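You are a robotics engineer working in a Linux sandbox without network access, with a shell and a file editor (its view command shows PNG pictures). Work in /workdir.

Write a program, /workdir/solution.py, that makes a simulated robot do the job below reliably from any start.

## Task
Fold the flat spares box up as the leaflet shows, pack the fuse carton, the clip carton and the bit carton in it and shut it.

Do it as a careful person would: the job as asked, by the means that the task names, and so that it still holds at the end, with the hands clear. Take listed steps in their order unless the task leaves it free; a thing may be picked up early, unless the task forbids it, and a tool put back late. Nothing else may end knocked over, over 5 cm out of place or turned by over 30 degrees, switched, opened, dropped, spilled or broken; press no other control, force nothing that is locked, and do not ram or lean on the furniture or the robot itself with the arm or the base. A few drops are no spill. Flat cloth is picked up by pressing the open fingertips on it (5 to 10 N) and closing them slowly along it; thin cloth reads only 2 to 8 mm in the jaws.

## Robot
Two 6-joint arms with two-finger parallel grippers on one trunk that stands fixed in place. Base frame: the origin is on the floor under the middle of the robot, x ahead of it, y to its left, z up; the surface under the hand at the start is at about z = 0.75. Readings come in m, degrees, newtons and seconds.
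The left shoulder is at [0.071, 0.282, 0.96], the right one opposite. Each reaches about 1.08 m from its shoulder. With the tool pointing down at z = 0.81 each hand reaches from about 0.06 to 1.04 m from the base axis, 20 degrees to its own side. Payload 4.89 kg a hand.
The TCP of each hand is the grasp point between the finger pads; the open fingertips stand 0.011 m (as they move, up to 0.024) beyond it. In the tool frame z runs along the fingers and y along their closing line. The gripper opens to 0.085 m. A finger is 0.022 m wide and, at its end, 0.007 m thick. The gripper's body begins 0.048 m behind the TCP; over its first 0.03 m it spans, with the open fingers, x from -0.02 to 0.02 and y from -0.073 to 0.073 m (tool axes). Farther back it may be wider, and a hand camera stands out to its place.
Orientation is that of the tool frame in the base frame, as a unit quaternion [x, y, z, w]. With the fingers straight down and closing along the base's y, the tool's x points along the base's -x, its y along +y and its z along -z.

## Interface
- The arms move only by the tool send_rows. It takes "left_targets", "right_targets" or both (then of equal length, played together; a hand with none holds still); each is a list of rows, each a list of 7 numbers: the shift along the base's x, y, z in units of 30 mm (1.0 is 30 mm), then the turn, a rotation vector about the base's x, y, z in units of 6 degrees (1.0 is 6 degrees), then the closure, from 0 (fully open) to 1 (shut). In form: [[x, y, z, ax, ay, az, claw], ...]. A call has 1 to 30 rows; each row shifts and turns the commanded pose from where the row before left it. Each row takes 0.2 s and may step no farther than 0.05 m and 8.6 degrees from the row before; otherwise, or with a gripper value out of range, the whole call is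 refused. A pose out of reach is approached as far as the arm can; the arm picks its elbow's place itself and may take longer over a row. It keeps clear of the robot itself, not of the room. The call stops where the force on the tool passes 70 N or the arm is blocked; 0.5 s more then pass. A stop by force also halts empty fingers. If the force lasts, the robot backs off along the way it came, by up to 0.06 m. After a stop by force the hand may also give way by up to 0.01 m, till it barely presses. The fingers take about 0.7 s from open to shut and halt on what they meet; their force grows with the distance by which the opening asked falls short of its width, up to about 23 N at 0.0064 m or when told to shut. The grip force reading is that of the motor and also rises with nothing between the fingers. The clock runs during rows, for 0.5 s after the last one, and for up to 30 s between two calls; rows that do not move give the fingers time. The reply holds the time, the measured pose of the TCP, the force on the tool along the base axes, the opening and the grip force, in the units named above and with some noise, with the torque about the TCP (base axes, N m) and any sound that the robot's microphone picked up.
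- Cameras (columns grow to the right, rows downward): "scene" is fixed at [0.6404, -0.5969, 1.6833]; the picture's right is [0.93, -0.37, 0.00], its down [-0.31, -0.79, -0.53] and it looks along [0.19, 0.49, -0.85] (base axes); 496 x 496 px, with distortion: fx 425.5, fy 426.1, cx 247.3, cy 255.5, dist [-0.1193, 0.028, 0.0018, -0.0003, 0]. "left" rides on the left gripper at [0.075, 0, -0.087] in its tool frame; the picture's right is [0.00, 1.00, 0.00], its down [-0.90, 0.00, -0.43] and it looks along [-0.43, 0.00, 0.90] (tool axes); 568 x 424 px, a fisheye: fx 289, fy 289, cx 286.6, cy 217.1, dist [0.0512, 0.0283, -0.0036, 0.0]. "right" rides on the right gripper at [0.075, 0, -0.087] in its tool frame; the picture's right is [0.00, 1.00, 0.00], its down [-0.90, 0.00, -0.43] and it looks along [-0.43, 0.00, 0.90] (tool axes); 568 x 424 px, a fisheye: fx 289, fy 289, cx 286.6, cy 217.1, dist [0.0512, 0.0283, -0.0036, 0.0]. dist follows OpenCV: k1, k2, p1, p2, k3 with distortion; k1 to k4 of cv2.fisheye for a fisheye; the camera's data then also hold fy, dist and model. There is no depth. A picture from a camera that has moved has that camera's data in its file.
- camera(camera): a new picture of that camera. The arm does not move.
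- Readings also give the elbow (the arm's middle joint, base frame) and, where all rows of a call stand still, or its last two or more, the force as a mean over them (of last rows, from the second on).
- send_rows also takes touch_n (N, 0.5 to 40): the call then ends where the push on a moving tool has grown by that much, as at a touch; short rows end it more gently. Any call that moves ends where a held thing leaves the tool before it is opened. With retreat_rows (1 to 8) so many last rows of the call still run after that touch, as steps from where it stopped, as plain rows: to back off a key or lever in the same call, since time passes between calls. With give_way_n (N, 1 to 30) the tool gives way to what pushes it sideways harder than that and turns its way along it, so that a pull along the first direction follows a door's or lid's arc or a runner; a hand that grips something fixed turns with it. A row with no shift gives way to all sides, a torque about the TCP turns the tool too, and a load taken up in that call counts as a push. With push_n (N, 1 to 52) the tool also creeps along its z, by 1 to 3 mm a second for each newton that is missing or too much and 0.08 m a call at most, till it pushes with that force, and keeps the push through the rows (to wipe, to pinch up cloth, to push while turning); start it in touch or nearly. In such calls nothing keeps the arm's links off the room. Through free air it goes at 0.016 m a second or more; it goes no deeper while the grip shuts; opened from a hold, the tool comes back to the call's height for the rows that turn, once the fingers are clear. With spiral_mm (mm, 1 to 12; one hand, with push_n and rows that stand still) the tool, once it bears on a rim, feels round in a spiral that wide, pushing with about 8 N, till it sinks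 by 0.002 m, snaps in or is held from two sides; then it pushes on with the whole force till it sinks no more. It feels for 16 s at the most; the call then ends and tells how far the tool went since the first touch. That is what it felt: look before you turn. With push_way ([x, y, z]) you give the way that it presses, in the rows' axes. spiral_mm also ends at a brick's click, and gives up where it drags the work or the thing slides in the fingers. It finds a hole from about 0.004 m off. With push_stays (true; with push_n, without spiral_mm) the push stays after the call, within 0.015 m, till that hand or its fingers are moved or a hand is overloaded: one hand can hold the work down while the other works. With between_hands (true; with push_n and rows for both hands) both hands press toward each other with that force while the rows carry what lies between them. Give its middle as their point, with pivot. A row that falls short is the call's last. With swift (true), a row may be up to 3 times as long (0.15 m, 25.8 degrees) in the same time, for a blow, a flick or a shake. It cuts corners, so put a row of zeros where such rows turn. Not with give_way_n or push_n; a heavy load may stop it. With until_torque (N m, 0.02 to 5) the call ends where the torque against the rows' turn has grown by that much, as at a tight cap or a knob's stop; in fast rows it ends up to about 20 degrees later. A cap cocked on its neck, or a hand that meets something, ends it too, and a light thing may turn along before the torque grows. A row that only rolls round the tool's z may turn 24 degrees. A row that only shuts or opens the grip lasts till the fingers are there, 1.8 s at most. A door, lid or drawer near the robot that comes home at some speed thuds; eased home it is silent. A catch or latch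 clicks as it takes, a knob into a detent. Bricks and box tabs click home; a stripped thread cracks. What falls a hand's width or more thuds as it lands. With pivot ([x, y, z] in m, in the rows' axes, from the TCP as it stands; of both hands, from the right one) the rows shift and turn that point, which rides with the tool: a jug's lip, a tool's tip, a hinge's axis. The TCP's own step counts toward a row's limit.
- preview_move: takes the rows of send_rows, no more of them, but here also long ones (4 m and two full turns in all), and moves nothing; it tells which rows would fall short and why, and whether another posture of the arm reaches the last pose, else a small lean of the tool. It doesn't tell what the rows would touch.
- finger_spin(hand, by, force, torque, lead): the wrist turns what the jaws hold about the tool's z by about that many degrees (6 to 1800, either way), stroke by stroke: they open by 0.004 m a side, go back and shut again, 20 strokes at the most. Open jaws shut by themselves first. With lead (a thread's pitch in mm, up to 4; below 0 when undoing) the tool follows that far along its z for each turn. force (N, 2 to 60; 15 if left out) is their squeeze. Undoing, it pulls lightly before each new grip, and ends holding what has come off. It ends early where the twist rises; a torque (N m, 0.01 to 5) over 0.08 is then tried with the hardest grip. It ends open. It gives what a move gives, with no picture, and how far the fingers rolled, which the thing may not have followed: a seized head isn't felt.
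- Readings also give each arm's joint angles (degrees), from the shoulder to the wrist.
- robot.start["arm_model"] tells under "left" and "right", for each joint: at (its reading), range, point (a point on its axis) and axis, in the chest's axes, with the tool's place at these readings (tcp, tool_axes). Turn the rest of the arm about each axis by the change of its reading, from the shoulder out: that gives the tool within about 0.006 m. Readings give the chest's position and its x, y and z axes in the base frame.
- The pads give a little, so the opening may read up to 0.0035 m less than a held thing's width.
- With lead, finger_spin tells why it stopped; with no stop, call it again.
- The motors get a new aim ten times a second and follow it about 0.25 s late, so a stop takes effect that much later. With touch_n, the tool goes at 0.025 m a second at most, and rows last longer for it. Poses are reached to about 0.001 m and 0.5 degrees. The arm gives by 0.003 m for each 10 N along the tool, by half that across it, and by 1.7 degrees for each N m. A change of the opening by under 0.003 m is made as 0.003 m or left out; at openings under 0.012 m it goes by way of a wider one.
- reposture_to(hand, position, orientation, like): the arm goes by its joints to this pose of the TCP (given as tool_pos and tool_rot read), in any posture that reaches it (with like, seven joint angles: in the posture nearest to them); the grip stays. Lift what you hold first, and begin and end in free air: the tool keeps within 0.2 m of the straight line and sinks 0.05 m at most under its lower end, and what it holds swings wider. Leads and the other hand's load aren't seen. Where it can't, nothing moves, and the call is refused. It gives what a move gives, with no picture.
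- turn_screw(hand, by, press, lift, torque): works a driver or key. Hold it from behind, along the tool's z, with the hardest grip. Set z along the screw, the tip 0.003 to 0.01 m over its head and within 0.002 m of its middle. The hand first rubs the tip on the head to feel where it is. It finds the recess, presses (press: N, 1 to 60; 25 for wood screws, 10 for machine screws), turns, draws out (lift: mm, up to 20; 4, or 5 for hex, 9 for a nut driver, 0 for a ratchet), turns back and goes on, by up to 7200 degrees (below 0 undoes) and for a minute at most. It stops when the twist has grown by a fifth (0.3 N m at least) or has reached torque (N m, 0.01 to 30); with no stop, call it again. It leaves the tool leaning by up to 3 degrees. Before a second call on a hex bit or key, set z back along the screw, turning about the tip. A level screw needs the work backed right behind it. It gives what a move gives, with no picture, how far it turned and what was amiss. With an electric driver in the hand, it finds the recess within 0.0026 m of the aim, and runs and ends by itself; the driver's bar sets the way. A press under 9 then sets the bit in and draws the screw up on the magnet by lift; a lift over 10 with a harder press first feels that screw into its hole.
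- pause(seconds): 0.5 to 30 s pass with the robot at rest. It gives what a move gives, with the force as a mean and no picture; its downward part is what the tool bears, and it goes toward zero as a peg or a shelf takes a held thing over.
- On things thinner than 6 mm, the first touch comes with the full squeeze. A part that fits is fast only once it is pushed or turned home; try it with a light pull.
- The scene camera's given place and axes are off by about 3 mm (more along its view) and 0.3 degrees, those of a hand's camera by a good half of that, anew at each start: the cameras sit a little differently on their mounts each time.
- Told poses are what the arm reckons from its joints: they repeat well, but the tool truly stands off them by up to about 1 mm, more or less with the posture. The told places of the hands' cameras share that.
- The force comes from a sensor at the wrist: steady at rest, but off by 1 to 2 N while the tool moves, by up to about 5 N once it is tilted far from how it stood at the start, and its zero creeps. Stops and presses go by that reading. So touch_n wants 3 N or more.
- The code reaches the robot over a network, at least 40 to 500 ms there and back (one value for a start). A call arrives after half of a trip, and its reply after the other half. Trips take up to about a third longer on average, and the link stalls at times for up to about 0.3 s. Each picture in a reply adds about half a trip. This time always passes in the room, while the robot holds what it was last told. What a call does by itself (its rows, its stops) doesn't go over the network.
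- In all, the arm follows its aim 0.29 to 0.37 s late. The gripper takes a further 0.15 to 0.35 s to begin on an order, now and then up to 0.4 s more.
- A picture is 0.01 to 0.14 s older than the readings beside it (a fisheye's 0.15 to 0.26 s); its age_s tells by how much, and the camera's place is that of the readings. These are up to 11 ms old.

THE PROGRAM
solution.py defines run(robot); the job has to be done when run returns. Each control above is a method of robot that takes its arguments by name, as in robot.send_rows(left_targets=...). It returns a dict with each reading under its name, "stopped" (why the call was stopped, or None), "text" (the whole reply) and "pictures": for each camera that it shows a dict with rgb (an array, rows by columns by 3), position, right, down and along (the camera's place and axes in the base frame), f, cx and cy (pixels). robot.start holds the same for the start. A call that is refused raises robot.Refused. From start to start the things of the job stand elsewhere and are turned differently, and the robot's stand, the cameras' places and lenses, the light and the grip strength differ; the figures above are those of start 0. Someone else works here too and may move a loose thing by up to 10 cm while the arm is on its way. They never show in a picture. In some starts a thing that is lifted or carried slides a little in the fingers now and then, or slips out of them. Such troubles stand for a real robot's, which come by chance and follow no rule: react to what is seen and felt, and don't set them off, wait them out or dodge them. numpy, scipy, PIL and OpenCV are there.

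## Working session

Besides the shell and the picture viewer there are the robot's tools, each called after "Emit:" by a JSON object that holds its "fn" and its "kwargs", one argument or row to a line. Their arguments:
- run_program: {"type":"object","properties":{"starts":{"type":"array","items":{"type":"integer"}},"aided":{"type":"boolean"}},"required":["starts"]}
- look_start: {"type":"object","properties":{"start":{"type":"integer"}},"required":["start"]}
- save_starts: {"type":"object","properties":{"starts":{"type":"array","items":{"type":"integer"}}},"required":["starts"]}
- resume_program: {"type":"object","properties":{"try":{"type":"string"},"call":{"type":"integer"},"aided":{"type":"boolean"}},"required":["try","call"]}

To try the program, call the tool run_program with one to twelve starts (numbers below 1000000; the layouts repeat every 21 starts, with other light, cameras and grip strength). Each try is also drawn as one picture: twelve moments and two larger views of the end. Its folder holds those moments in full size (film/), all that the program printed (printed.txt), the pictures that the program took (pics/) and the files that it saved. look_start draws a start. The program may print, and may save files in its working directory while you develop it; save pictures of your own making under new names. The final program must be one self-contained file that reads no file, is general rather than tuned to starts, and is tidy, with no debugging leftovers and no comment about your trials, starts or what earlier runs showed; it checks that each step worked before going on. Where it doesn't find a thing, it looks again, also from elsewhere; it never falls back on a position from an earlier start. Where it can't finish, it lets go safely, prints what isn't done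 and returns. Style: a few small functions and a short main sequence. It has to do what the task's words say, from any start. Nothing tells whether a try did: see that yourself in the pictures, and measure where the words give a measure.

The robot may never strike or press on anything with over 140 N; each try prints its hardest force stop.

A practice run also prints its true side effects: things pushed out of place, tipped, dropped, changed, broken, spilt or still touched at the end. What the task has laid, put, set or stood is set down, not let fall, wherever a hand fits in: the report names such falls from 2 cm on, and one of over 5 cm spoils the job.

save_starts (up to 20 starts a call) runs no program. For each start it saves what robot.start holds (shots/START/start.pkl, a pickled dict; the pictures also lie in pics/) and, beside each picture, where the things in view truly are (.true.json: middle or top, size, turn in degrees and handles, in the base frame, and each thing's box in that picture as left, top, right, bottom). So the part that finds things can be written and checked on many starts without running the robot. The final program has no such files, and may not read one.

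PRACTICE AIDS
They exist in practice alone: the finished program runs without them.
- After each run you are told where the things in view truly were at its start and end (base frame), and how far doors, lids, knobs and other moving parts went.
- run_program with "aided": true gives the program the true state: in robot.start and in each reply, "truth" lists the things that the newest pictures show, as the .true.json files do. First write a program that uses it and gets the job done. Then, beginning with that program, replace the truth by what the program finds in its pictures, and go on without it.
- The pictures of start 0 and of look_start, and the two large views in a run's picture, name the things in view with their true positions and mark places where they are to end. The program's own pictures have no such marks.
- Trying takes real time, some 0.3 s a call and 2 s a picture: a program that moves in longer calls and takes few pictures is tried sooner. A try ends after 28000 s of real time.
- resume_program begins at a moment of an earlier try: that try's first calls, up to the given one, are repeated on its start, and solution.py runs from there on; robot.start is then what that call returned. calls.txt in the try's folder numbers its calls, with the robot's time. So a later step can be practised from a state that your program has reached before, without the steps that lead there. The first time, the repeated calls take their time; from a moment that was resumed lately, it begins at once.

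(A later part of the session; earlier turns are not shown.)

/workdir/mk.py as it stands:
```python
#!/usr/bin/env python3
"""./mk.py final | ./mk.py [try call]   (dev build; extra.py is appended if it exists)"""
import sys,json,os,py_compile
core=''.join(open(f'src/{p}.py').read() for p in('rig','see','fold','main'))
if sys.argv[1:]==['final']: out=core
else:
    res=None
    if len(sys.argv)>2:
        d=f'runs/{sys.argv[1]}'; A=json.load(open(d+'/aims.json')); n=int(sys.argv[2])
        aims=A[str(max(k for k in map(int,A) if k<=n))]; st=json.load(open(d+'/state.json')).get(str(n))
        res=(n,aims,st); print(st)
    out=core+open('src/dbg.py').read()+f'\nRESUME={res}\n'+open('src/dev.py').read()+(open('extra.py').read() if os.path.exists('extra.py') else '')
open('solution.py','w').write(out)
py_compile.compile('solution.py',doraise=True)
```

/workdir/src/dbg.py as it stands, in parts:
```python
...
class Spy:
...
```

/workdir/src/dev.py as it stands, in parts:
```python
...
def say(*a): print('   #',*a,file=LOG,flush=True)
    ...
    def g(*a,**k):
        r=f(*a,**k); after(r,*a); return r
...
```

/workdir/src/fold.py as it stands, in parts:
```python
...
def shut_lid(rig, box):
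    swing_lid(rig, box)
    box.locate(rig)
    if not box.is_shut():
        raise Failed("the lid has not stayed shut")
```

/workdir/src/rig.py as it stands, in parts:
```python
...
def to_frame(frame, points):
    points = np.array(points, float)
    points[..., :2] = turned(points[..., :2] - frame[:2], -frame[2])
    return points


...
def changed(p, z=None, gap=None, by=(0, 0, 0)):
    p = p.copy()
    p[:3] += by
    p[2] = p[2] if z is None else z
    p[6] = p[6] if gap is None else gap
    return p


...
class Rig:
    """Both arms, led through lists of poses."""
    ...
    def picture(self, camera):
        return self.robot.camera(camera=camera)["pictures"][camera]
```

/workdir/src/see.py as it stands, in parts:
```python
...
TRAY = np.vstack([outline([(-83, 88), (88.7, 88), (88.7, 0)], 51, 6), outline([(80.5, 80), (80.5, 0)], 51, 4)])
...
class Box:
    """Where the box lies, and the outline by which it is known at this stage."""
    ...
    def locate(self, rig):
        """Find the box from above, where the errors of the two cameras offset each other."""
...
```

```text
truly, parts that move: flat spares box right lid wing turns from 90 (shut) to 0 (open) degrees: 0 at the start, 0 to 162.8 on the way, 96 at the end; flat spares box right back ear turns from 90 (shut) to 0 (open) degrees: 0 at the start, -69.2 to 158.6 on the way, 90.4 at the end; flat spares box lid turns from 90 (shut) to 0 (open) degrees: 0 at the start, -1.1 to 92.8 on the way, 92.8 at the end; flat spares box lid flap turns from 90 (shut) to 0 (open) degrees: -0 at the start, -0 to 106.1 on the way, 86.9 at the end; flat spares box back wall turns from 90 (shut) to 0 (open) degrees: 0 at the start, -1.5 to 90.5 on the way, 87.5 at the end; flat spares box right side turns from 90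 (shut) to 0 (open) degrees: -0 at the start, -0 to 158 on the way, 89.9 at the end; flat spares box left lid wing turns from 90 (shut) to 0 (open) degrees: 0 at the start, 0 to 164.6 on the way, 97 at the end; flat spares box right front ear turns from 90 (shut) to 0 (open) degrees: -0 at the start, -69.2 to 145.1 on the way, 89.6 at the end
The box is folded, packed and shut.

start 109: the program ran to its end; ended at 605 s after 263 calls; force stops 0; side effects: none; picture: runs/058_start109/film.png
truly, at the start (base frame, m): flat spares box middle [0.735, -0.228, 0.751], turned -8.0 degrees; fuse carton middle [0.833, 0.216, 0.769], turned 77.0 degrees; flat spares box inside top [0.735, -0.226, 0.753], turned -8.0 degrees; clip carton middle [0.752, 0.228, 0.769], turned 81.0 degrees; bit carton middle [0.671, 0.241, 0.768], turned 85.0 degrees; flat spares box left side middle [0.625, -0.213, 0.751], turned to 0.0 degrees (shut 90.0, open 0.0); flat spares box left back ear middle [0.64, -0.103, 0.751], turned to 0.0 degrees (shut 90.0, open 0.0); flat spares box left front ear middle [0.61, -0.325, 0.751], turned to -0.0 degrees (shut 90.0, open 0.0); flat spares box back wall middle [0.75, -0.118, 0.751], turned to -0.0 degrees (shut 90.0, open 0.0); flat spares box left lid wing middle [0.665, 0.004, 0.751], turned to 0.0 degrees (shut 90.0, open 0.0); flat spares box front wall middle [0.72, -0.338, 0.751], turned to -0.0 degrees (shut 90.0, open 0.0); flat spares box wall top middle [0.716, -0.366, 0.751], turned to -0.0 degrees (shut 90.0, open 0.0); flat spares box inner wall middle [0.712, -0.393, 0.751], turned to -0.0 degrees (shut 90.0, open 0.0); spares board middle [0.752, 0.228, 0.754], turned 81.0 degrees; flat spares box lid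 middle [0.764, -0.013, 0.751], turned to 0.0 degrees (shut 90.0, open 0.0); flat spares box right side middle [0.845, -0.243, 0.751], turned to 0.0 degrees (shut 90.0, open 0.0)
truly, at the end (base frame, m): flat spares box right lid wing middle [0.693, 0.005, 0.781], turned to 95.4 degrees (shut 90.0, open 0.0); flat spares box left lid wing middle [0.663, -0.153, 0.781], turned to 96.5 degrees (shut 90.0, open 0.0); flat spares box left side middle [0.665, -0.16, 0.776], turned to 89.9 degrees (shut 90.0, open 0.0); flat spares box right side middle [0.698, 0.01, 0.776], turned to 90.3 degrees (shut 90.0, open 0.0); flat spares box lid middle [0.675, -0.074, 0.8], turned to 92.8 degrees (shut 90.0, open 0.0); flat spares box wall top middle [0.764, -0.09, 0.801], turned to 82.6 degrees (shut 90.0, open 0.0); flat spares box inner wall middle [0.76, -0.09, 0.777], turned to 96.5 degrees (shut 90.0, open 0.0); flat spares box front wall middle [0.767, -0.091, 0.776], turned to 89.5 degrees (shut 90.0, open 0.0); flat spares box back wall middle [0.596, -0.058, 0.776], turned to 87.5 degrees (shut 90.0, open 0.0); spares board middle [0.752, 0.228, 0.754], turned 81.0 degrees
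truly, parts that move: flat spares box left side turns from 90 (shut) to 0 (open) degrees: 0 at the start, 0 to 157.7 on the way, 89.9 at the end; flat spares box left back ear turns from 90 (shut) to 0 (open) degrees: 0 at the start, -68.4 to 159.7 on the way, 89.4 at the end; flat spares box left front ear turns from 90 (shut) to 0 (open) degrees: -0 at the start, -68.4 to 149.8 on the way, 89.6 at the end; flat spares box back wall turns from 90 (shut) to 0 (open) degrees: -0 at the start, -1.2 to 90.5 on the way, 87.5 at the end; flat spares box left lid wing turns from 90 (shut) to 0 (open) degrees: 0 at the start, 0 to 164 on the way, 96.5 at the end; flat spares box front wall turns from 90 (shut) to 0 (open) degrees: -0 at the start, -1.3 to 90.5 on the way, 89.5 at the end; flat spares box wall top turns from 90 (shut) to 0 (open) degrees: -0 at the start, -0 to 97.7 on the way, 82.6 at the end; flat spares box inner wall turns from 90 (shut) to 0 (open) degrees: -0 at the start, -0 to 109.7 on the way, 96.5 at the end
Trying to pack the clip carton: the clip carton is not in the fingers.
Trying to pack the bit carton: the bit carton is not in the fingers.
The box is folded, packed and shut.

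start 110: the program ran to its end; ended at 546 s after 232 calls; force stops 0; side effects: none; picture: runs/058_start110/film.png
truly, at the start (base frame, m): flat spares box middle [0.839, -0.285, 0.751], turned 16.0 degrees; fuse carton middle [0.757, 0.316, 0.769], turned 172.0 degrees; flat spares box inside top [0.838, -0.283, 0.753], turned 16.0 degrees; clip carton middle [0.752, 0.234, 0.769], turned 176.0 degrees; bit carton middle [0.747, 0.152, 0.768], turned -180.0 degrees; flat spares box left back ear middle [0.702, -0.208, 0.751], turned to 0.0 degrees (shut 90.0, open 0.0); flat spares box left side middle [0.732, -0.315, 0.751], turned to 0.0 degrees (shut 90.0, open 0.0); flat spares box left lid wing middle [0.682, -0.099, 0.751], turned to 0.0 degrees (shut 90.0, open 0.0); flat spares box left front ear middle [0.762, -0.423, 0.751], turned to -0.0 degrees (shut 90.0, open 0.0); flat spares box back wall middle [0.809, -0.177, 0.751], turned to -0.0 degrees (shut 90.0, open 0.0); flat spares box lid middle [0.78, -0.075, 0.751], turned to -0.0 degrees (shut 90.0, open 0.0); flat spares box front wall middle [0.869, -0.392, 0.751], turned to -0.0 degrees (shut 90.0, open 0.0); spares board middle [0.752, 0.234, 0.754], turned 176.0 degrees; flat spares box wall top middle [0.876, -0.419, 0.751], turned to -0.0 degrees (shut 90.0, open 0.0); flat spares box inner wall middle [0.884, -0.445, 0.751], turned to 0.0 degrees (shut 90.0, open 0.0); flat spares box lid flap middle [0.753, 0.022, 0.751], turned to 0.0 degrees (shut 90.0, open 0.0)
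truly, at the end (base frame, m): flat spares box right lid wing middle [0.71, 0.004, 0.781], turned to 95.8 degrees (shut 90.0, open 0.0); flat spares box left lid wing middle [0.68, -0.154, 0.781], turned to 95.4 degrees (shut 90.0, open 0.0); flat spares box right side middle [0.715, 0.009, 0.776], turned to 90.2 degrees (shut 90.0, open 0.0); flat spares box left side middle [0.683, -0.161, 0.776], turned to 89.9 degrees (shut 90.0, open 0.0); flat spares box lid middle [0.692, -0.074, 0.8], turned to 93.1 degrees (shut 90.0, open 0.0); flat spares box wall top middle [0.781, -0.091, 0.801], turned to 81.9 degrees (shut 90.0, open 0.0); flat spares box inner wall middle [0.777, -0.09, 0.777], turned to 97.2 degrees (shut 90.0, open 0.0); flat spares box front wall middle [0.784, -0.091, 0.776], turned to 89.5 degrees (shut 90.0, open 0.0); flat spares box back wall middle [0.613, -0.06, 0.776], turned to 87.5 degrees (shut 90.0, open 0.0); spares board middle [0.752, 0.234, 0.754], turned 176.0 degrees
truly, parts that move: flat spares box left back ear turns from 90 (shut) to 0 (open) degrees: 0 at the start, -68 to 157.9 on the way, 89.4 at the end; flat spares box left side turns from 90 (shut) to 0 (open) degrees: 0 at the start, 0 to 157.6 on the way, 89.9 at the end; flat spares box left lid wing turns from 90 (shut) to 0 (open) degrees: 0 at the start, 0 to 162.3 on the way, 95.4 at the end; flat spares box left front ear turns from 90 (shut) to 0 (open) degrees: -0 at the start, -68 to 149.2 on the way, 89.6 at the end; flat spares box back wall turns from 90 (shut) to 0 (open) degrees: -0 at the start, -1.6 to 90.5 on the way, 87.5 at the end; flat spares box lid turns from 90 (shut) to 0 (open) degrees: -0 at the start, -1.8 to 93.1 on the way, 93.1 at the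 end; flat spares box front wall turns from 90 (shut) to 0 (open) degrees: -0 at the start, -1.3 to 90.5 on the way, 89.5 at the end; flat spares box wall top turns from 90 (shut) to 0 (open) degrees: -0 at the start, -0.1 to 97.8 on the way, 81.9 at the end
The box is folded, packed and shut.

start 111: the program ran to its end; ended at 613 s after 261 calls; force stops 0; side effects: none; picture: runs/058_start111/film.png
truly, at the start (base frame, m): flat spares box middle [0.76, -0.192, 0.751], turned 27.0 degrees; fuse carton middle [0.78, 0.204, 0.769], turned -4.0 degrees; flat spares box inside top [0.759, -0.191, 0.753], turned 27.0 degrees; clip carton middle [0.78, 0.286, 0.769], turned 0.0 degrees; bit carton middle [0.779, 0.368, 0.768], turned 4.0 degrees; flat spares box lid flap middle [0.615, 0.091, 0.751], turned to 0.0 degrees (shut 90.0, open 0.0); spares board middle [0.78, 0.286, 0.754], turned 0.0 degrees; flat spares box left back ear middle [0.611, -0.144, 0.751], turned to 0.0 degrees (shut 90.0, open 0.0); flat spares box right lid wing middle [0.749, 0.05, 0.751], turned to 0.0 degrees (shut 90.0, open 0.0); flat spares box left side middle [0.661, -0.243, 0.751], turned to 0.0 degrees (shut 90.0, open 0.0); flat spares box left lid wing middle [0.57, -0.042, 0.751], turned to 0.0 degrees (shut 90.0, open 0.0); flat spares box lid middle [0.661, 0.001, 0.751], turned to -0.0 degrees (shut 90.0, open 0.0); flat spares box back wall middle [0.709, -0.093, 0.751], turned to -0.0 degrees (shut 90.0, open 0.0); flat spares box left front ear middle [0.713, -0.343, 0.751], turned to -0.0 degrees (shut 90.0, open 0.0); flat spares box right back ear middle [0.808, -0.043, 0.751], turned to 0.0 degrees (shut 90.0, open 0.0); flat spares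 box front wall middle [0.811, -0.291, 0.751], turned to -0.0 degrees (shut 90.0, open 0.0)
truly, at the end (base frame, m): flat spares box right lid wing middle [0.711, 0.004, 0.782], turned to 95.5 degrees (shut 90.0, open 0.0); flat spares box left lid wing middle [0.681, -0.154, 0.782], turned to 94.6 degrees (shut 90.0, open 0.0); flat spares box right side middle [0.715, 0.009, 0.776], turned to 90.1 degrees (shut 90.0, open 0.0); flat spares box left side middle [0.683, -0.161, 0.776], turned to 89.9 degrees (shut 90.0, open 0.0); flat spares box lid middle [0.692, -0.075, 0.801], turned to 92.5 degrees (shut 90.0, open 0.0); flat spares box wall top middle [0.781, -0.091, 0.801], turned to 81.3 degrees (shut 90.0, open 0.0); flat spares box inner wall middle [0.778, -0.091, 0.777], turned to 97.8 degrees (shut 90.0, open 0.0); flat spares box front wall middle [0.785, -0.092, 0.776], turned to 89.5 degrees (shut 90.0, open 0.0); flat spares box back wall middle [0.613, -0.06, 0.776], turned to 87.4 degrees (shut 90.0, open 0.0); spares board middle [0.78, 0.286, 0.754], turned 0.0 degrees; big cross-head screwdriver middle [0.895, -0.525, 0.76], turned -72.0 degrees
truly, parts that move: flat spares box lid flap turns from 90 (shut) to 0 (open) degrees: 0 at the start, 0 to 102.9 on the way, 87.2 at the end; flat spares box left back ear turns from 90 (shut) to 0 (open) degrees: 0 at the start, -68.5 to 155.6 on the way, 89.4 at the end; flat spares box right lid wing turns from 90 (shut) to 0 (open) degrees: 0 at the start, 0 to 162.6 on the way, 95.5 at the end; flat spares box left side turns from 90 (shut) to 0 (open) degrees: 0 at the start, 0 to 157.8 on the way, 89.9 at the end; flat spares box left lid wing turns from 90 (shut) to 0 (open) degrees: 0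 at the start, 0 to 161.2 on the way, 94.6 at the end; flat spares box lid turns from 90 (shut) to 0 (open) degrees: -0 at the start, -1.4 to 92.5 on the way, 92.5 at the end; flat spares box back wall turns from 90 (shut) to 0 (open) degrees: -0 at the start, -1.4 to 90.5 on the way, 87.4 at the end; flat spares box left front ear turns from 90 (shut) to 0 (open) degrees: -0 at the start, -68.5 to 146.7 on the way, 89.6 at the end
Trying to pack the fuse carton: the fuse carton is not in the fingers.
The box is folded, packed and shut.
```

View /workdir/runs/058_start103/film.png

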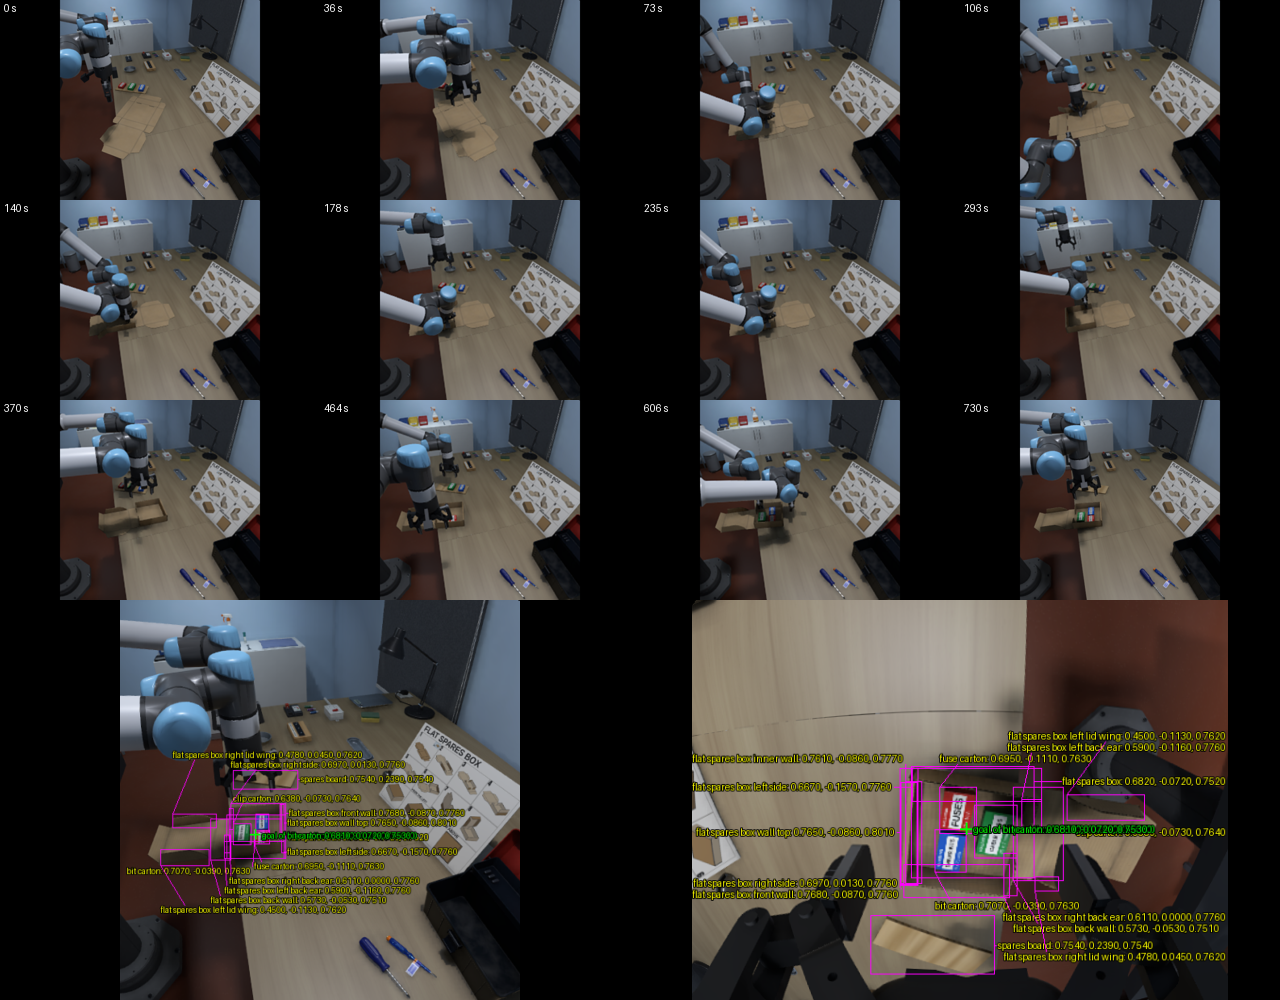

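```bash
cd /workdir; ls runs/058_start103 runs/058_start103/film; sed -n 205,262p runs/058_start103/calls.txt | cut -c1-260
```

```text
runs/058_start103:
calls.txt
film
film.png
pics
printed.txt
solution.py

runs/058_start103/film:
00_0s.png
01_36s.png
02_73s.png
03_106s.png
04_140s.png
05_178s.png
06_235s.png
07_293s.png
08_370s.png
09_464s.png
10_606s.png
11_730s.png
205 469.4 s send_rows
206 472.2 s send_rows
207 473.3 s send_rows
208 476.2 s send_rows
209 480.5 s send_rows
210 482.2 s send_rows
211 485.3 s send_rows
212 485.4 s camera
213 485.7 s camera
214 489.4 s send_rows
215 489.5 s camera
216 489.7 s camera
217 492.2 s send_rows
218 495.1 s send_rows
219 495.2 s camera
220 496.8 s send_rows
221 500.2 s send_rows
222 503.0 s send_rows
223 504.1 s send_rows
224 506.6 s send_rows
225 510.9 s send_rows
226 512.6 s send_rows
227 515.5 s send_rows
228 515.6 s camera
229 515.9 s camera
230 519.1 s send_rows
231 521.9 s send_rows
232 524.2 s send_rows
233 525.3 s send_rows
234 530.2 s send_rows
235 536.9 s send_rows
236 543.2 s send_rows
237 544.9 s send_rows
238 546.2 s send_rows
239 550.9 s send_rows
240 553.6 s send_rows
241 557.9 s send_rows
242 560.2 s send_rows
243 562.5 s send_rows
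244 565.3 s send_rows
245 567.2 s send_rows
246 570.9 s send_rows
247 571.0 s camera
248 571.2 s camera
249 573.4 s send_rows
250 573.5 s camera
251 573.7 s camera
252 576.7 s send_rows
253 579.4 s send_rows
254 581.7 s send_rows
255 582.8 s send_rows
256 588.5 s send_rows
257 594.4 s send_rows
258 596.1 s send_rows
259 597.3 s send_rows
260 602.0 s send_rows
261 606.3 s send_rows
262 610.6 s send_rows
```

```bash
cd /workdir && cat src/dbg.py src/dev.py; grep -n "lid" runs/053_start*/long.txt | grep -v "lid=9" | head -5 | cut -c1-200
```

```text
# ---------------------------------------------------------------- development aids
import json
np.set_printoptions(precision=1,suppress=True,linewidth=200)
EDGE=[500,560,500,550,555,600,605,605,500,600,505,650,550,550,510,655,500,500,605,600]
STARTS=[(644,-203),(707,-218),(739,-137),(793,-38),(735,-228),(839,-285),(760,-192),(808,-271),(732,-191),(776,-40),(675,-280),(781,-181),(714,-246),(696,-68),(727,-243),(837,-130),(679,-65),(671,-169),(839,-47),(765,-51)]
TRUTH={}; FRESH=set(); NCALL=[0]; RIG=[]; LAST=[None]; KEPT=[]; PICS=[]; NPIC=[0]
AB={'left side':'L','right side':'R','left front ear':'lf','right front ear':'rf','left back ear':'lb','right back ear':'rb','front wall':'F','wall top':'T','inner wall':'I','back wall':'B','lid':'lid','left lid wing':'lw','right lid wing':'rw','lid flap':'fl'}
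def _note(r):
    FRESH.clear()
    for t in r.get('truth') or []:
        n=t['name'].replace('flat spares box','').strip() or 'box'
        if n in TRUTH and (n=='box' or 'carton' in n):
            d=np.linalg.norm(np.array(t['centre'])-TRUTH[n]['centre'])
            if d>.012: print(f'   ~{NCALL[0]} {n} {TRUTH[n]["centre"]}{TRUTH[n]["yaw"]:.0f} -> {t["centre"]}{t["yaw"]:.0f}',file=LOG,flush=True)
        TRUTH[n]=t; FRESH.add(n)
LOG=open('long.txt','w')
class Spy:
    def __init__(s,robot): s._r=robot; s.start=robot.start; s.Refused=robot.Refused; _note(robot.start)
    def __getattr__(s,n):
        f=getattr(s._r,n)
        def call(**k):
            r=f(**k); NCALL[0]+=1; _note(r)
            if n=='camera': PICS.append((NCALL[0],k['camera'],NPIC[0])); NPIC[0]+=1
            else:
                ex=[l for l in r['text'].split('\n') if l and not any(l.startswith(a) for a in ('time_s','left_','right_','chest','left joints allow','right joints allow','stops so far'))]
                if ex: print(f'   !{NCALL[0]}',' | '.join(ex)[:300],file=LOG,flush=True)
                if RIG: RIG[0].reply=r; log(RIG[0],'',LAST[0],file=LOG)
            return r
        return call
def keep(tag):
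    KEPT.append(dict(tag=tag,pics=list(PICS),truth=dict(TRUTH),fresh=list(FRESH))); PICS.clear()
    json.dump(KEPT,open('looks.json','w'))
def true_frame():
    b=TRUTH['box']; return np.array([b['centre'][0]*1000,b['centre'][1]*1000,wrap(b['yaw']+90)])
def log(g,tag,fr=None,hands=HANDS,file=None):
    fr=np.zeros(3) if fr is None else fr
    o=f'{NCALL[0]:3d} {tag:7s}'
    for h in hands:
        p=g.at(h); f=g.force(h); f[:2]=turned(f[:2],-fr[2]); o+=f' {h[0]}{to_frame(fr,p[:3])}g{g.gap(h):.0f} f{f}'
    if 'box' in FRESH:
        b=TRUTH['box']; t=true_frame(); o+=' box(%.0f,%.0f,%.0f,h%.0f,t%.0f)'%(*to_frame(fr,t[:2]),b['centre'][2]*1000-751,wrap(t[2]-fr[2]),b['tilt'])
    o+=' '+' '.join(f"{a}={TRUTH[n]['now']:.0f}" for n,a in AB.items() if n in FRESH and abs(TRUTH[n]['now'])>1.5)
    print(o,file=file or LOG,flush=True)
    if tag in('fail','shut'): print(o)
AIMS={}
_move=Rig.move; _init=Rig.__init__; _pause=Rig.pause
def _keep(g):
    AIMS[NCALL[0]]={h:[float(v) for v in g.aim[h]] for h in HANDS}; json.dump(AIMS,open('aims.json','w'))
def _m(g,*a,**k):
    try: return _move(g,*a,**k)
    finally: _keep(g)
def _p(g,*a,**k):
    _pause(g,*a,**k); _keep(g)
def _i(g,robot):
    _init(g,robot)
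    if RESUME: NCALL[0]=RESUME[0]
    if RESUME and RESUME[1]: g.aim={h:np.array(v) for h,v in RESUME[1].items()}
Rig.move=_m; Rig.__init__=_i; Rig.pause=_p


# ---- development hooks (vision drives; truth only logged)
import pickle
def true_carton(name):
    t=TRUTH[name+' carton']; return np.array([t['centre'][0]*1000,t['centre'][1]*1000,t['yaw']])
def _err(f,t,m=180): return np.array([*to_frame(f,t[:2]),(t[2]-f[2]+m/2)%m-m/2])
STEP=['']; STATE={}; SUM=[]
def say(*a): print('   #',*a,file=LOG,flush=True)
_locate=Box.locate
def locate(b,rig):
    try: _locate(b,rig)
    finally: keep(STEP[0]); KEPT[-1]['frame']=b.frame.tolist()
    LAST[0]=b.frame; log(rig,'seen',b.frame,[])
    if 'box' in FRESH:
        say('err',_err(b.frame,true_frame()),[_err(f,true_frame()) for f in b.fits.values()],[round(float(b.shows(h,b.shape)),2) for h in HANDS]); SUM.append(_err(b.frame,true_frame()))
Box.locate=locate
def _wrap(name,after):
    f=globals()[name]
    def g(*a,**k):
        r=f(*a,**k); after(r,*a); return r
    globals()[name]=g
_wrap('feel_front',lambda r,rig,f: 'box' in TRUTH and print('feel: true-seen %.1f true-felt %.1f'%(_err(f,true_frame())[0],_err(r,true_frame())[0])))
_wrap('hover_over',lambda r,rig,n,c,e: (keep(n),n+' carton' in TRUTH and say(n,'err',_err(r,true_carton(n)))))
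_wrap('find_edge',lambda r,v: (keep('survey'),say('edge',r[0])))
_wrap('shown',lambda r,v,t,s,*a: len(s)==15 and say('shown',len(s),'%.2f'%r))
_wrap('contrast',lambda r,v,t,s,*a: len(s)==11 and say('rim','%.2f'%np.median(r)))
_wrap('still_there',lambda r,rig,f: (keep('cage'),KEPT[-1].update(frame=f.tolist()),r or print('NOT STILL THERE')))
_carry=carry_out
def carry_out(rig,box,name,*a):
    i=[s[0] for s in STEPS].index(name); STEP[0]=name; say('STEP',i,name,'call',NCALL[0])
    STATE[NCALL[0]]=dict(i=i,frame=None if box.frame is None else box.frame.tolist(),edge=None if box.edge is None else int(box.edge),shape=[n for n in('BLANK','SPINE','TRAY','LID') if globals()[n] is box.shape][0]); json.dump(STATE,open('state.json','w'))
    return _carry(rig,box,name,*a)
def run(robot):
    rig,box=Rig(Spy(robot)),Box(); RIG.append(rig); i0=0
    if RESUME and len(RESUME)>2 and RESUME[2]:
        s=RESUME[2]; i0=s['i']; box.frame=s['frame'] and np.array(s['frame']); box.edge=s['edge']; box.shape=globals()[s['shape']]; LAST[0]=box.frame; box.frame is None or box.locate(rig)
    for i,step in list(enumerate(STEPS))[i0:STOP]:
        if not carry_out(rig,box,*step): print('NOT DONE',step[0]); break
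    if SUM: print('seen err mean',np.mean(np.abs(SUM),0),'max',np.abs(SUM).max(0)); log(rig,'shut',box.frame,[])
STOP=99
runs/053_start42/long.txt:128:   # STEP 7 fold the lid's first wing call 120
runs/053_start42/long.txt:140:   # STEP 8 fold the lid's flap call 132
runs/053_start42/long.txt:152:   # STEP 9 fold the lid's second wing call 144
runs/053_start42/long.txt:233:   # STEP 14 shut the lid call 214
runs/053_start42/long.txt:239:220         l[-175.5   15.1  164.7]g0 f[-1.1 -1.2  0.6] r[ 82.5 -45.8  28. ]g10 f[-2.3  0.4  8.9] box(-0,-4,1,h-180,t0) L=90 R=90 lf=90 rf=90 F=90 T=82 I=99 lid=12 lw=98 
```

```bash
cd /workdir && sed -n 233,250p runs/053_start42/long.txt | cut -c1-220; cat > extra.py <<'E'

_go=Rig.go
def go(g,hand,*p,**k):
    if hand=='left' and len(p)==4 and abs(p[0][2]-130)<1:
        for q in (p[0],changed(p[1],z=40),changed(p[1],z=10),changed(p[1],z=-10),p[1],p[3]):
            _go(g,hand,q,wait=2); say('asked',to_frame(LAST[0],q[:3]),q[:3]); g.picture('scene'); g.picture('left')
    elif len(p)>15 and k.get('step')==10:
        for i in range(0,len(p),3): _go(g,hand,*p[i:i+3],**k)
    else: return _go(g,hand,*p,**k)
Rig.go=go
def run(robot):
    rig,box=Rig(Spy(robot)),Box(); RIG.append(rig)
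    box.frame=np.array([682,-72,-10.]); LAST[0]=box.frame; box.edge=600; box.shape=TRAY
    box.locate(rig)
    try: shut_lid(rig,box)
    except Failed as e: print(e)
E
./mk.py
```

```text
   # STEP 14 shut the lid call 214
215         l[-18.4 139.2 269.8]g85 f[-0.7 -0.4  1.1] r[ 82.9 -86.4  76.2]g31 f[-2.1 -0.   2.6] box(1,-4,0,h179,t0) L=90 R=90 lf=90 rf=90 lb=89 rb=88 F=90 T=81 I=98 lw=98
216         l[-18.4 139.2 269.8]g85 f[-0.4 -0.4  1.1] r[ 82.5 -45.9  27.7]g31 f[-2.7  0.5  2.5] box(1,-4,0,h179,t0) L=90 R=90 lf=90 rf=90 lb=89 rb=88 F=90 T=81 I=98 lw=98
217         l[-18.4 139.2 269.8]g85 f[-0.8 -0.8  1.2] r[ 82.  -46.5  28.5]g10 f[-2.5  0.9  2.3] box(-1,-4,1,h179,t0) L=90 R=90 lf=90 rf=90 lb=89 rb=88 F=90 T=82 I=99 lw=98
218         l[-18.7 139.3 269.9]g85 f[-0.7 -0.4  1.3] r[ 82.3 -45.9  28. ]g10 f[-3.8  0.7  9.7] box(-1,-4,1,h179,t0) L=90 R=90 lf=90 rf=90 lb=89 rb=88 F=90 T=82 I=99 lw=98
219         l[-307.3   14.1  -34.1]g0 f[-0.4 -0.6  0.5] r[ 82.5 -45.9  28. ]g10 f[-2.5  3.1  9.4] box(-1,-4,1,h-180,t0) L=90 R=90 lf=90 rf=90 F=90 T=82 I=99 lw=98 rw=95 fl=61
220         l[-175.5   15.1  164.7]g0 f[-1.1 -1.2  0.6] r[ 82.5 -45.8  28. ]g10 f[-2.3  0.4  8.9] box(-0,-4,1,h-180,t0) L=90 R=90 lf=90 rf=90 F=90 T=82 I=99 lid=12 lw=98 rw=95 fl=61
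221         l[-45.9  15.1  86.1]g0 f[-3.   0.1  3.2] r[ 82.8 -45.8  27.9]g10 f[-1.1  0.8  7.5] box(-0,-4,0,h179,t0) L=90 lf=90 rb=90 F=90 T=82 I=99 B=90 lid=53 lw=98 rw=95 fl=61
222         l[-45.5  15.1  85.9]g0 f[-2.1  0.   3. ] r[ 82.8 -45.8  27.8]g27 f[-1.8  0.1  1.7] box(-0,-4,0,h179,t0) L=90 lf=90 rb=90 F=90 T=82 I=97 B=90 lid=53 lw=101 rw=95 fl=61
223         l[-45.4  15.1  85.7]g0 f[-1.2  0.5  2.3] r[ 81.8 -90.9  81.3]g27 f[-2.2  0.4  2.3] box(1,-4,0,h179,t0) L=90 R=90 lf=90 lb=90 rb=90 T=82 B=90 lid=53 lw=98 rw=95 fl=61
224         l[-45.4  15.   85.6]g0 f[-1.2 -1.   2.3] r[135.5 -20.2  57.7]g0 f[ 0.8 -0.6 -0.1] box(1,-4,0,h179,t0) lf=90 rf=90 rb=90 F=90 T=82 I=97 B=90 lid=53 lw=98 rw=95 fl=61
225         l[-37.9  15.   68.2]g0 f[-1.2 -0.8  2.6] r[135.4 -20.4  57.3]g0 f[ 1.3 -0.3 -0.1] box(1,-4,0,h179,t0) R=90 lf=90 rf=90 rb=90 F=90 T=82 I=97 B=90 lid=73 rw=95 fl=61
226         l[-38.3  14.8  70.7]g0 f[-3.9  0.5  7.8] r[ 88.3 -20.1  56.6]g0 f[ 2.2 -1.5 -0.8] box(2,-5,0,h179,t0) R=90 lf=90 rf=90 rb=90 F=90 T=82 I=97 B=90 lid=70 rw=95 fl=97
227         l[-36.8  15.   60.4]g0 f[-2.4 -0.   5.6] r[ 88.4 -20.1  56.9]g0 f[ 0.8 -1.4 -1. ] box(2,-5,0,h179,t0) R=90 lf=90 rf=90 rb=90 F=90 T=82 I=97 B=89 lid=82 rw=95 fl=94
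228         l[-36.9  15.1  59. ]g0 f[-1.4 -0.5  3. ] r[131.3 -19.7 110. ]g0 f[ 0.5 -0.4 -0.5] box(2,-5,0,h179,t0) R=90 lb=90 rb=90 F=90 T=82 I=97 B=89 lid=84 lw=98 rw=95 fl=94
229         l[-37.1  15.   51.4]g0 f[-1.1 -0.3  4.2] r[131.2 -19.7 110. ]g0 f[ 0.7 -0.3 -0.7] box(2,-5,0,h179,t0) R=90 lb=90 rb=90 F=90 T=82 I=97 B=88 lid=93 lw=98 rw=95 fl=87
230         l[-36.9  14.9 110.5]g0 f[-1.1 -0.4  0.6] r[131.2 -19.7 109.9]g0 f[ 0.6 -0.5 -0.5] box(2,-5,0,h179,t0) R=90 lf=90 rf=90 rb=89 F=90 T=82 I=97 B=88 lid=93 rw=95 fl=87
231         l[-19.1 138.6 257.4]g85 f[-0.4 -0.8  0.8] r[  27.2 -138.1  256.9]g85 f[ 0.7 -0.4 -0.4] box(2,-5,0,h179,t0) L=90 R=90 lf=90 rf=90 lb=89 rb=89 T=82 lid=93 lw=98 rw=95 fl=87
```

Emit:
{"fn": "resume_program", "kwargs": {
  "try": "058_start103",
  "call": 229,
  "aided": true
}}

```text
start 103: the program ran to its end; ended at 591 s after 48 calls; force stops 0; side effects: none; picture: runs/059_start103/film.png
truly, at the start (base frame, m): flat spares box middle [0.765, -0.051, 0.751], turned 143.0 degrees; fuse carton middle [0.682, 0.278, 0.769], turned -123.0 degrees; flat spares box inside top [0.764, -0.053, 0.753], turned 143.0 degrees; clip carton middle [0.754, 0.239, 0.769], turned -119.0 degrees; bit carton middle [0.826, 0.2, 0.768], turned -115.0 degrees; flat spares box lid middle [0.635, -0.226, 0.751], turned to -0.0 degrees (shut 90.0, open 0.0); flat spares box right lid wing middle [0.552, -0.168, 0.751], turned to 0.0 degrees (shut 90.0, open 0.0); flat spares box back wall middle [0.699, -0.141, 0.751], turned to -0.0 degrees (shut 90.0, open 0.0); spares board middle [0.754, 0.239, 0.754], turned -119.0 degrees; flat spares box lid flap middle [0.575, -0.307, 0.751], turned to 0.0 degrees (shut 90.0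, open 0.0); flat spares box right back ear middle [0.61, -0.074, 0.751], turned to 0.0 degrees (shut 90.0, open 0.0); flat spares box left lid wing middle [0.715, -0.288, 0.751], turned to 0.0 degrees (shut 90.0, open 0.0); steel parts dish middle [0.78, 0.54, 0.762], turned -90.0 degrees; flat spares box left back ear middle [0.788, -0.206, 0.751], turned to 0.0 degrees (shut 90.0, open 0.0); flat spares box right side middle [0.676, 0.015, 0.751], turned to 0.0 degrees (shut 90.0, open 0.0); flat spares box left side middle [0.854, -0.117, 0.751], turned to -0.0 degrees (shut 90.0, open 0.0)
truly, at the end (base frame, m): flat spares box middle [0.693, -0.075, 0.752], turned 81.0 degrees; fuse carton middle [0.705, -0.114, 0.763], turned -99.0 degrees; flat spares box inside top [0.691, -0.074, 0.753], turned 81.0 degrees; clip carton middle [0.648, -0.075, 0.764], turned -100.0 degrees; bit carton middle [0.717, -0.041, 0.763], turned -99.0 degrees; flat spares box right side middle [0.707, 0.011, 0.777], turned to 90.2 degrees (shut 90.0, open 0.0); flat spares box left side middle [0.678, -0.16, 0.776], turned to 90.0 degrees (shut 90.0, open 0.0); flat spares box wall top middle [0.775, -0.088, 0.801], turned to 82.6 degrees (shut 90.0, open 0.0); flat spares box right back ear middle [0.62, -0.003, 0.776], turned to 90.4 degrees (shut 90.0, open 0.0); flat spares box left back ear middle [0.601, -0.119, 0.776], turned to 90.0 degrees (shut 90.0, open 0.0); flat spares box inner wall middle [0.771, -0.088, 0.777], turned to 96.5 degrees (shut 90.0, open 0.0); flat spares box front wall middle [0.778, -0.089, 0.776], turned to 89.5 degrees (shut 90.0, open 0.0); flat spares box back wall middle [0.583, -0.056, 0.751], turned to -1.8 degrees (shut 90.0, open 0.0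); spares board middle [0.754, 0.239, 0.754], turned -119.0 degrees; flat spares box right lid wing middle [0.487, 0.041, 0.762], turned to 94.9 degrees (shut 90.0, open 0.0); flat spares box left lid wing middle [0.461, -0.117, 0.761], turned to 95.1 degrees (shut 90.0, open 0.0)
truly, parts that move: flat spares box lid turns from 90 (shut) to 0 (open) degrees: -0 at the start, -10.4 to 0.1 on the way, -3.2 at the end; flat spares box right lid wing turns from 90 (shut) to 0 (open) degrees: 0 at the start, 0 to 161.6 on the way, 94.9 at the end; flat spares box back wall turns from 90 (shut) to 0 (open) degrees: -0 at the start, -9.2 to 0.1 on the way, -1.8 at the end; flat spares box lid flap turns from 90 (shut) to 0 (open) degrees: 0 at the start, 0 to 101.8 on the way, 47.6 at the end; flat spares box right back ear turns from 90 (shut) to 0 (open) degrees: 0 at the start, -68.1 to 159.3 on the way, 90.4 at the end; flat spares box left lid wing turns from 90 (shut) to 0 (open) degrees: 0 at the start, 0 to 161.9 on the way, 95.1 at the end; flat spares box left back ear turns from 90 (shut) to 0 (open) degrees: 0 at the start, -67.9 to 158.1 on the way, 90 at the end; flat spares box right side turns from 90 (shut) to 0 (open) degrees: 0 at the start, 0 to 157.7 on the way, 90.2 at the end
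the lid has not stayed shut
```

```bash
cd /workdir && cat runs/059_start103/long.txt | cut -c1-240; ls runs/059_start103/pics | tail -20
```

```text
  1         l[-20.1 138.5 270. ]g85 f[0.7 0.6 0.1] r[  29.1 -138.5  269.7]g85 f[ 0.4 -0.   0.9] box(14,-1,0,h-180,t0) L=90 R=90 lf=90 rf=90 lb=90 rb=90 F=90 T=82 I=97 rw=95
  3 seen    box(3,0,0,h179,t0) L=90 R=90 lf=90 rf=90 lb=90 rb=90 F=90 T=82 I=97 rw=95
   # err [ 3.   0.  -0.6] [array([ 4.2, -0.3, -0.4]), array([ 1.9,  0.3, -0.7])] [1.0, 0.96]
  4         l[-30.  139.4 269.9]g85 f[0.2 0.1 0. ] r[ 82.  -86.1  76. ]g32 f[0.8 1.4 0.3] box(3,0,0,h179,t0) L=90 R=90 lf=90 rf=90 lb=90 rb=90 F=90 T=82 I=97 lw=95
  5         l[-29.9 139.4 269.9]g85 f[0.2 0.2 0. ] r[ 82.4 -45.7  27.9]g32 f[1.6 1.4 0. ] box(3,0,0,h179,t0) L=90 R=90 lf=90 rf=90 lb=90 rb=90 F=90 T=82 I=97 lw=95
  6         l[-29.9 139.4 269.9]g85 f[0.4 0.5 0.1] r[ 82.3 -45.7  28.1]g10 f[1.6 1.4 0.6] box(-1,0,1,h179,t0) L=90 R=90 lf=90 rf=90 lb=90 rb=90 F=90 T=82 I=98 lw=95
  7         l[-30.1 139.4 270. ]g85 f[0.3 0.2 0. ] r[ 82.3 -45.3  27.7]g10 f[0.  1.5 6.8] box(-1,0,1,h179,t0) L=90 R=90 lf=90 rf=90 lb=90 rb=90 F=90 T=82 I=98 lw=95
  8         l[-338.7    9.2  141. ]g0 f[1.4 0.2 0.4] r[ 82.5 -45.3  27.6]g10 f[0.3 1.7 6.5] box(-1,0,1,h179,t0) L=90 R=90 lf=90 rf=90 lb=90 F=90 T=82 I=98 lid=-2 rw=95 fl=58
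   # asked [-332.3    9.3  130. ] [366.7 -10.9 130. ]
 11         l[-332.5    8.8   40.5]g0 f[0.8 0.  0.5] r[ 82.5 -45.3  27.6]g10 f[0.2 1.8 6.6] box(-1,0,1,h179,t0) L=90 R=90 lb=90 rb=90 F=90 T=82 I=98 lid=-2 lw=95 rw=95 fl=58
   # asked [-332.3    9.3   40. ] [366.7 -10.9  40. ]
 14         l[-332.7    8.8    9.8]g0 f[0.7 0.  0.6] r[ 82.5 -45.3  27.6]g10 f[0.4 1.9 6.4] box(-1,0,1,h179,t0) L=90 R=90 lb=90 rb=90 F=90 T=82 I=98 lid=-4 lw=95 rw=95 fl=57
   # asked [-332.3    9.3   10. ] [366.7 -10.9  10. ]
 17         l[-332.1    8.7   -9.6]g0 f[ 0.6 -0.1  0.7] r[ 82.5 -45.4  27.7]g10 f[0.7 1.4 6.7] box(-1,0,1,h179,t0) L=90 R=90 lb=90 rb=90 F=90 T=82 I=98 lid=-7 lw=95 rw=95 fl=57
   # asked [-332.3    9.3  -10. ] [366.7 -10.9 -10. ]
 20         l[-332.2    8.6  -35.7]g0 f[0.7 0.  1. ] r[ 82.5 -45.3  27.7]g10 f[0.9 1.  6.4] box(-1,0,2,h179,t1) L=90 R=90 lb=90 rb=90 F=90 T=82 I=98 lid=-10 lw=95 rw=95 fl=53
   # asked [-332.3    9.3  -36.1] [366.7 -10.9 -36.1]
 23         l[-297.5   14.7  -40.6]g0 f[0.9 0.  1. ] r[ 82.5 -45.3  27.7]g10 f[0.8 1.3 6.6] box(-1,0,2,h-180,t1) L=90 R=90 lb=90 F=90 T=82 I=98 B=-9 lid=-10 lw=95 rw=95 fl=48
   # asked [-297.8   15.   -41.1] [401.7 -10.9 -41.1]
 26         l[-300.8   14.6   -5.4]g0 f[ 1.2 -0.   0.2] r[ 82.5 -45.3  27.7]g10 f[0.7 1.9 6.6] box(-0,1,1,h-180,t0) L=90 R=90 lb=90 F=90 T=82 I=98 B=-3 lid=-5 lw=95 rw=95 fl=48
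 27         l[-289.7   14.5   45.8]g0 f[ 0.9 -0.   0.7] r[ 82.5 -45.3  27.6]g10 f[0.7 1.6 6.4] box(-0,1,1,h-180,t0) L=90 R=90 lb=90 F=90 T=82 I=98 B=-2 lid=-3 lw=95 rw=95 fl=48
 28         l[-265.8   14.6   91.8]g0 f[0.8 0.4 0.2] r[ 82.5 -45.3  27.6]g10 f[1.1 1.9 6.5] box(-0,1,1,h-180,t0) L=90 R=90 lb=90 F=90 T=82 I=98 B=-2 lid=-3 lw=95 rw=95 fl=48
 29         l[-234.9   15.6  131.8]g0 f[0.5 0.1 0.4] r[ 82.6 -45.3  27.6]g10 f[1.1 1.8 6.6] box(-0,1,1,h-180,t0) L=90 R=90 lb=90 F=90 T=82 I=98 B=-2 lid=-3 lw=95 rw=95 fl=48
 30         l[-193.6   14.5  163.5]g0 f[0.5 0.2 0.2] r[ 82.6 -45.3  27.6]g10 f[1.  1.7 6.7] box(-0,1,1,h-180,t0) L=90 R=90 lb=90 rb=90 F=90 T=82 I=98 B=-2 lid=-3 lw=95 rw=95
 31         l[-141.1   15.3  159.1]g0 f[0.7 0.3 0.6] r[ 82.6 -45.3  27.6]g10 f[0.8 1.7 6.6] box(-0,1,1,h-180,t0) L=90 R=90 lb=90 rb=90 F=90 T=82 I=98 B=-2 lid=-3 lw=95 rw=95
 32         l[-95.5  14.5 141.2]g0 f[0.6 0.1 0.6] r[ 82.6 -45.3  27.6]g10 f[1.1 1.8 6.3] box(-0,1,1,h-180,t0) L=90 R=90 lb=90 rb=90 F=90 T=82 I=98 B=-2 lid=-3 lw=95 rw=95
 33         l[-76.8  15.6 114.1]g0 f[0.7 0.4 0.7] r[ 82.6 -45.3  27.7]g10 f[1.3 1.6 6.3] box(0,-0,1,h-180,t0) L=90 R=90 lb=90 rb=90 F=90 T=82 I=98 B=-2 lid=-3 lw=95 rw=95
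 34         l[-63.6  14.4 100.8]g0 f[ 0.5 -0.2  0.5] r[ 82.6 -45.3  27.7]g10 f[0.9 1.4 6.5] box(0,-0,1,h-180,t0) L=90 R=90 lb=90 rb=90 F=90 T=82 I=98 B=-2 lid=-3 lw=95 rw=95
 35         l[-51.6  15.3  92.4]g0 f[0.7 0.1 0.4] r[ 82.6 -45.3  27.6]g10 f[1.4 1.5 6.3] box(0,-0,1,h-180,t0) L=90 R=90 lb=90 rb=90 F=90 T=82 I=98 B=-2 lid=-3 lw=95 rw=95
 36         l[-45.3  14.6  85.2]g0 f[0.2 0.  0.6] r[ 82.6 -45.3  27.6]g10 f[0.9 1.7 6.6] box(0,-0,1,h-180,t0) L=90 R=90 lb=90 rb=90 F=90 T=82 I=98 B=-2 lid=-3 lw=95 rw=95
 37         l[-45.2  14.5  85.1]g0 f[0.2 0.1 0.6] r[ 82.9 -44.4  27.3]g27 f[ 1.4  1.4 -0.5] box(0,-0,1,h-180,t0) L=90 R=90 lb=90 rb=90 F=90 T=83 I=96 B=-2 lid=-3 lw=95 rw=95
 38         l[-45.3  14.6  85.1]g0 f[0.7 0.  0.2] r[ 82.2 -90.1  81.3]g27 f[ 1.1  1.2 -0.3] box(0,-0,1,h-180,t0) L=90 R=90 lb=90 rb=90 F=90 T=83 I=96 B=-2 lid=-3 lw=95 rw=95
 39         l[-45.1  15.1  85.1]g0 f[ 0.5  0.4 -0.3] r[135.6 -19.3  57.4]g0 f[0.2 0.5 0.8] box(0,-0,1,h-180,t0) L=90 R=90 lb=90 rb=90 F=90 T=83 I=96 B=-2 lid=-3 lw=95 rw=95
 40         l[-38.   14.9  67.3]g0 f[0.1 0.2 0. ] r[135.5 -19.3  57. ]g0 f[0.1 0.3 1.1] box(0,-0,1,h-180,t0) L=90 R=90 lb=90 rb=90 F=90 T=83 I=96 B=-2 lid=-3 lw=95 rw=95
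 41         l[-38.   14.9  67.4]g0 f[ 0.4  0.3 -0.2] r[ 88.2 -19.   56.6]g0 f[0.9 0.3 0.3] box(0,-0,1,h-180,t0) L=90 R=90 lb=90 rb=90 F=90 T=83 I=96 B=-2 lid=-3 lw=95 rw=95
 42         l[-36.9  14.8  57.9]g0 f[0.4 0.8 0. ] r[ 88.2 -19.1  56.5]g0 f[0.6 0.2 0.2] box(0,-0,1,h-180,t0) L=90 R=90 lb=90 rb=90 F=90 T=83 I=96 B=-2 lid=-3 lw=95 rw=95
 43         l[-36.9  14.8  57.9]g0 f[ 0.2  0.5 -0.1] r[131.4 -19.4 110.3]g0 f[-0.6  0.5  0.2] box(0,-0,1,h-180,t0) L=90 R=90 lb=90 rb=90 F=90 T=83 I=96 B=-2 lid=-3 lw=95 rw=95
 44         l[-36.6  14.7  50. ]g0 f[0.3 0.4 0.1] r[131.3 -19.4 110.2]g0 f[-0.6  0.5  0.2] box(0,-0,1,h-180,t0) L=90 R=90 lb=90 rb=90 F=90 T=83 I=96 B=-2 lid=-3 lw=95 rw=95
 45         l[-36.6  14.8 110.1]g0 f[ 0.2  0.3 -0.4] r[131.3 -19.4 110.2]g0 f[-0.6  0.2  0.4] box(0,-0,1,h-180,t0) L=90 R=90 lb=90 rb=90 F=90 T=83 I=96 B=-2 lid=-3 lw=95 rw=95
 46         l[-19.7 138.2 256.9]g85 f[ 0.2  0.5 -0.2] r[  27.  -137.9  256.9]g85 f[-0.2  0.3  0.1] box(0,-0,1,h-180,t0) L=90 R=90 lb=90 rb=90 F=90 T=83 I=96 B=-2 lw=95 rw=95
 48 seen    box(3,-0,1,h-180,t0) L=90 R=90 lb=90 rb=90 F=90 T=83 I=96 B=-2 lw=95 rw=95
   # err [ 3.2 -0.2  0.4] [array([ 4.4, -0.6,  0.6]), array([2. , 0.2, 0.2])] [1.0, 0.95]
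   # shown 15 1.00
   # shown 15 0.80
285_scene.json
285_scene.png
286_left.json
286_left.png
288_scene.json
288_scene.png
289_left.json
289_left.png
291_scene.json
291_scene.png
292_left.json
292_left.png
294_scene.json
294_scene.png
295_left.json
295_left.png
318_left.json
318_left.png
319_right.json
319_right.png
```

```bash
cd /workdir; sed -n 1,25p t_shut.py; ls runs/057_start42/pics | head -30; ls runs/058_start100/pics | tail -12
```

```text
from t_see import *
for r in sys.argv[1:]:
    L=looks(r)
    for l in (L[-2],L[-1]):
        V=[View(p) for p in pics(l)][-2:]
        b=Box(); b.views=dict(zip(HANDS,V)); rough=match(V,'card',TRAY,np.array(L[-2]['frame']),110,35); b.fits={h:match([v],'card',TRAY,rough,9,1.5) for h,v in b.views.items()}
        spots = np.vstack([block(20, 20, 0, 4)[:, :2] + place for place in SLOTS.values()])
        print(r,l['tag'][:8],[(b.is_shut(h),np.percentile(b.views[h].sample("painted", to_base(b.fits[h], spots)[None], np.array(22)),[10,25,50,75,90])*10) for h in HANDS])
300_right.json
300_right.png
302_left.json
302_left.png
303_right.json
303_right.png
326_left.json
326_left.png
327_right.json
327_right.png
240_right.json
240_right.png
243_left.json
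243_left.png
253_left.json
253_left.png
254_right.json
254_right.png
274_left.json
274_left.png
275_right.json
275_right.png
```

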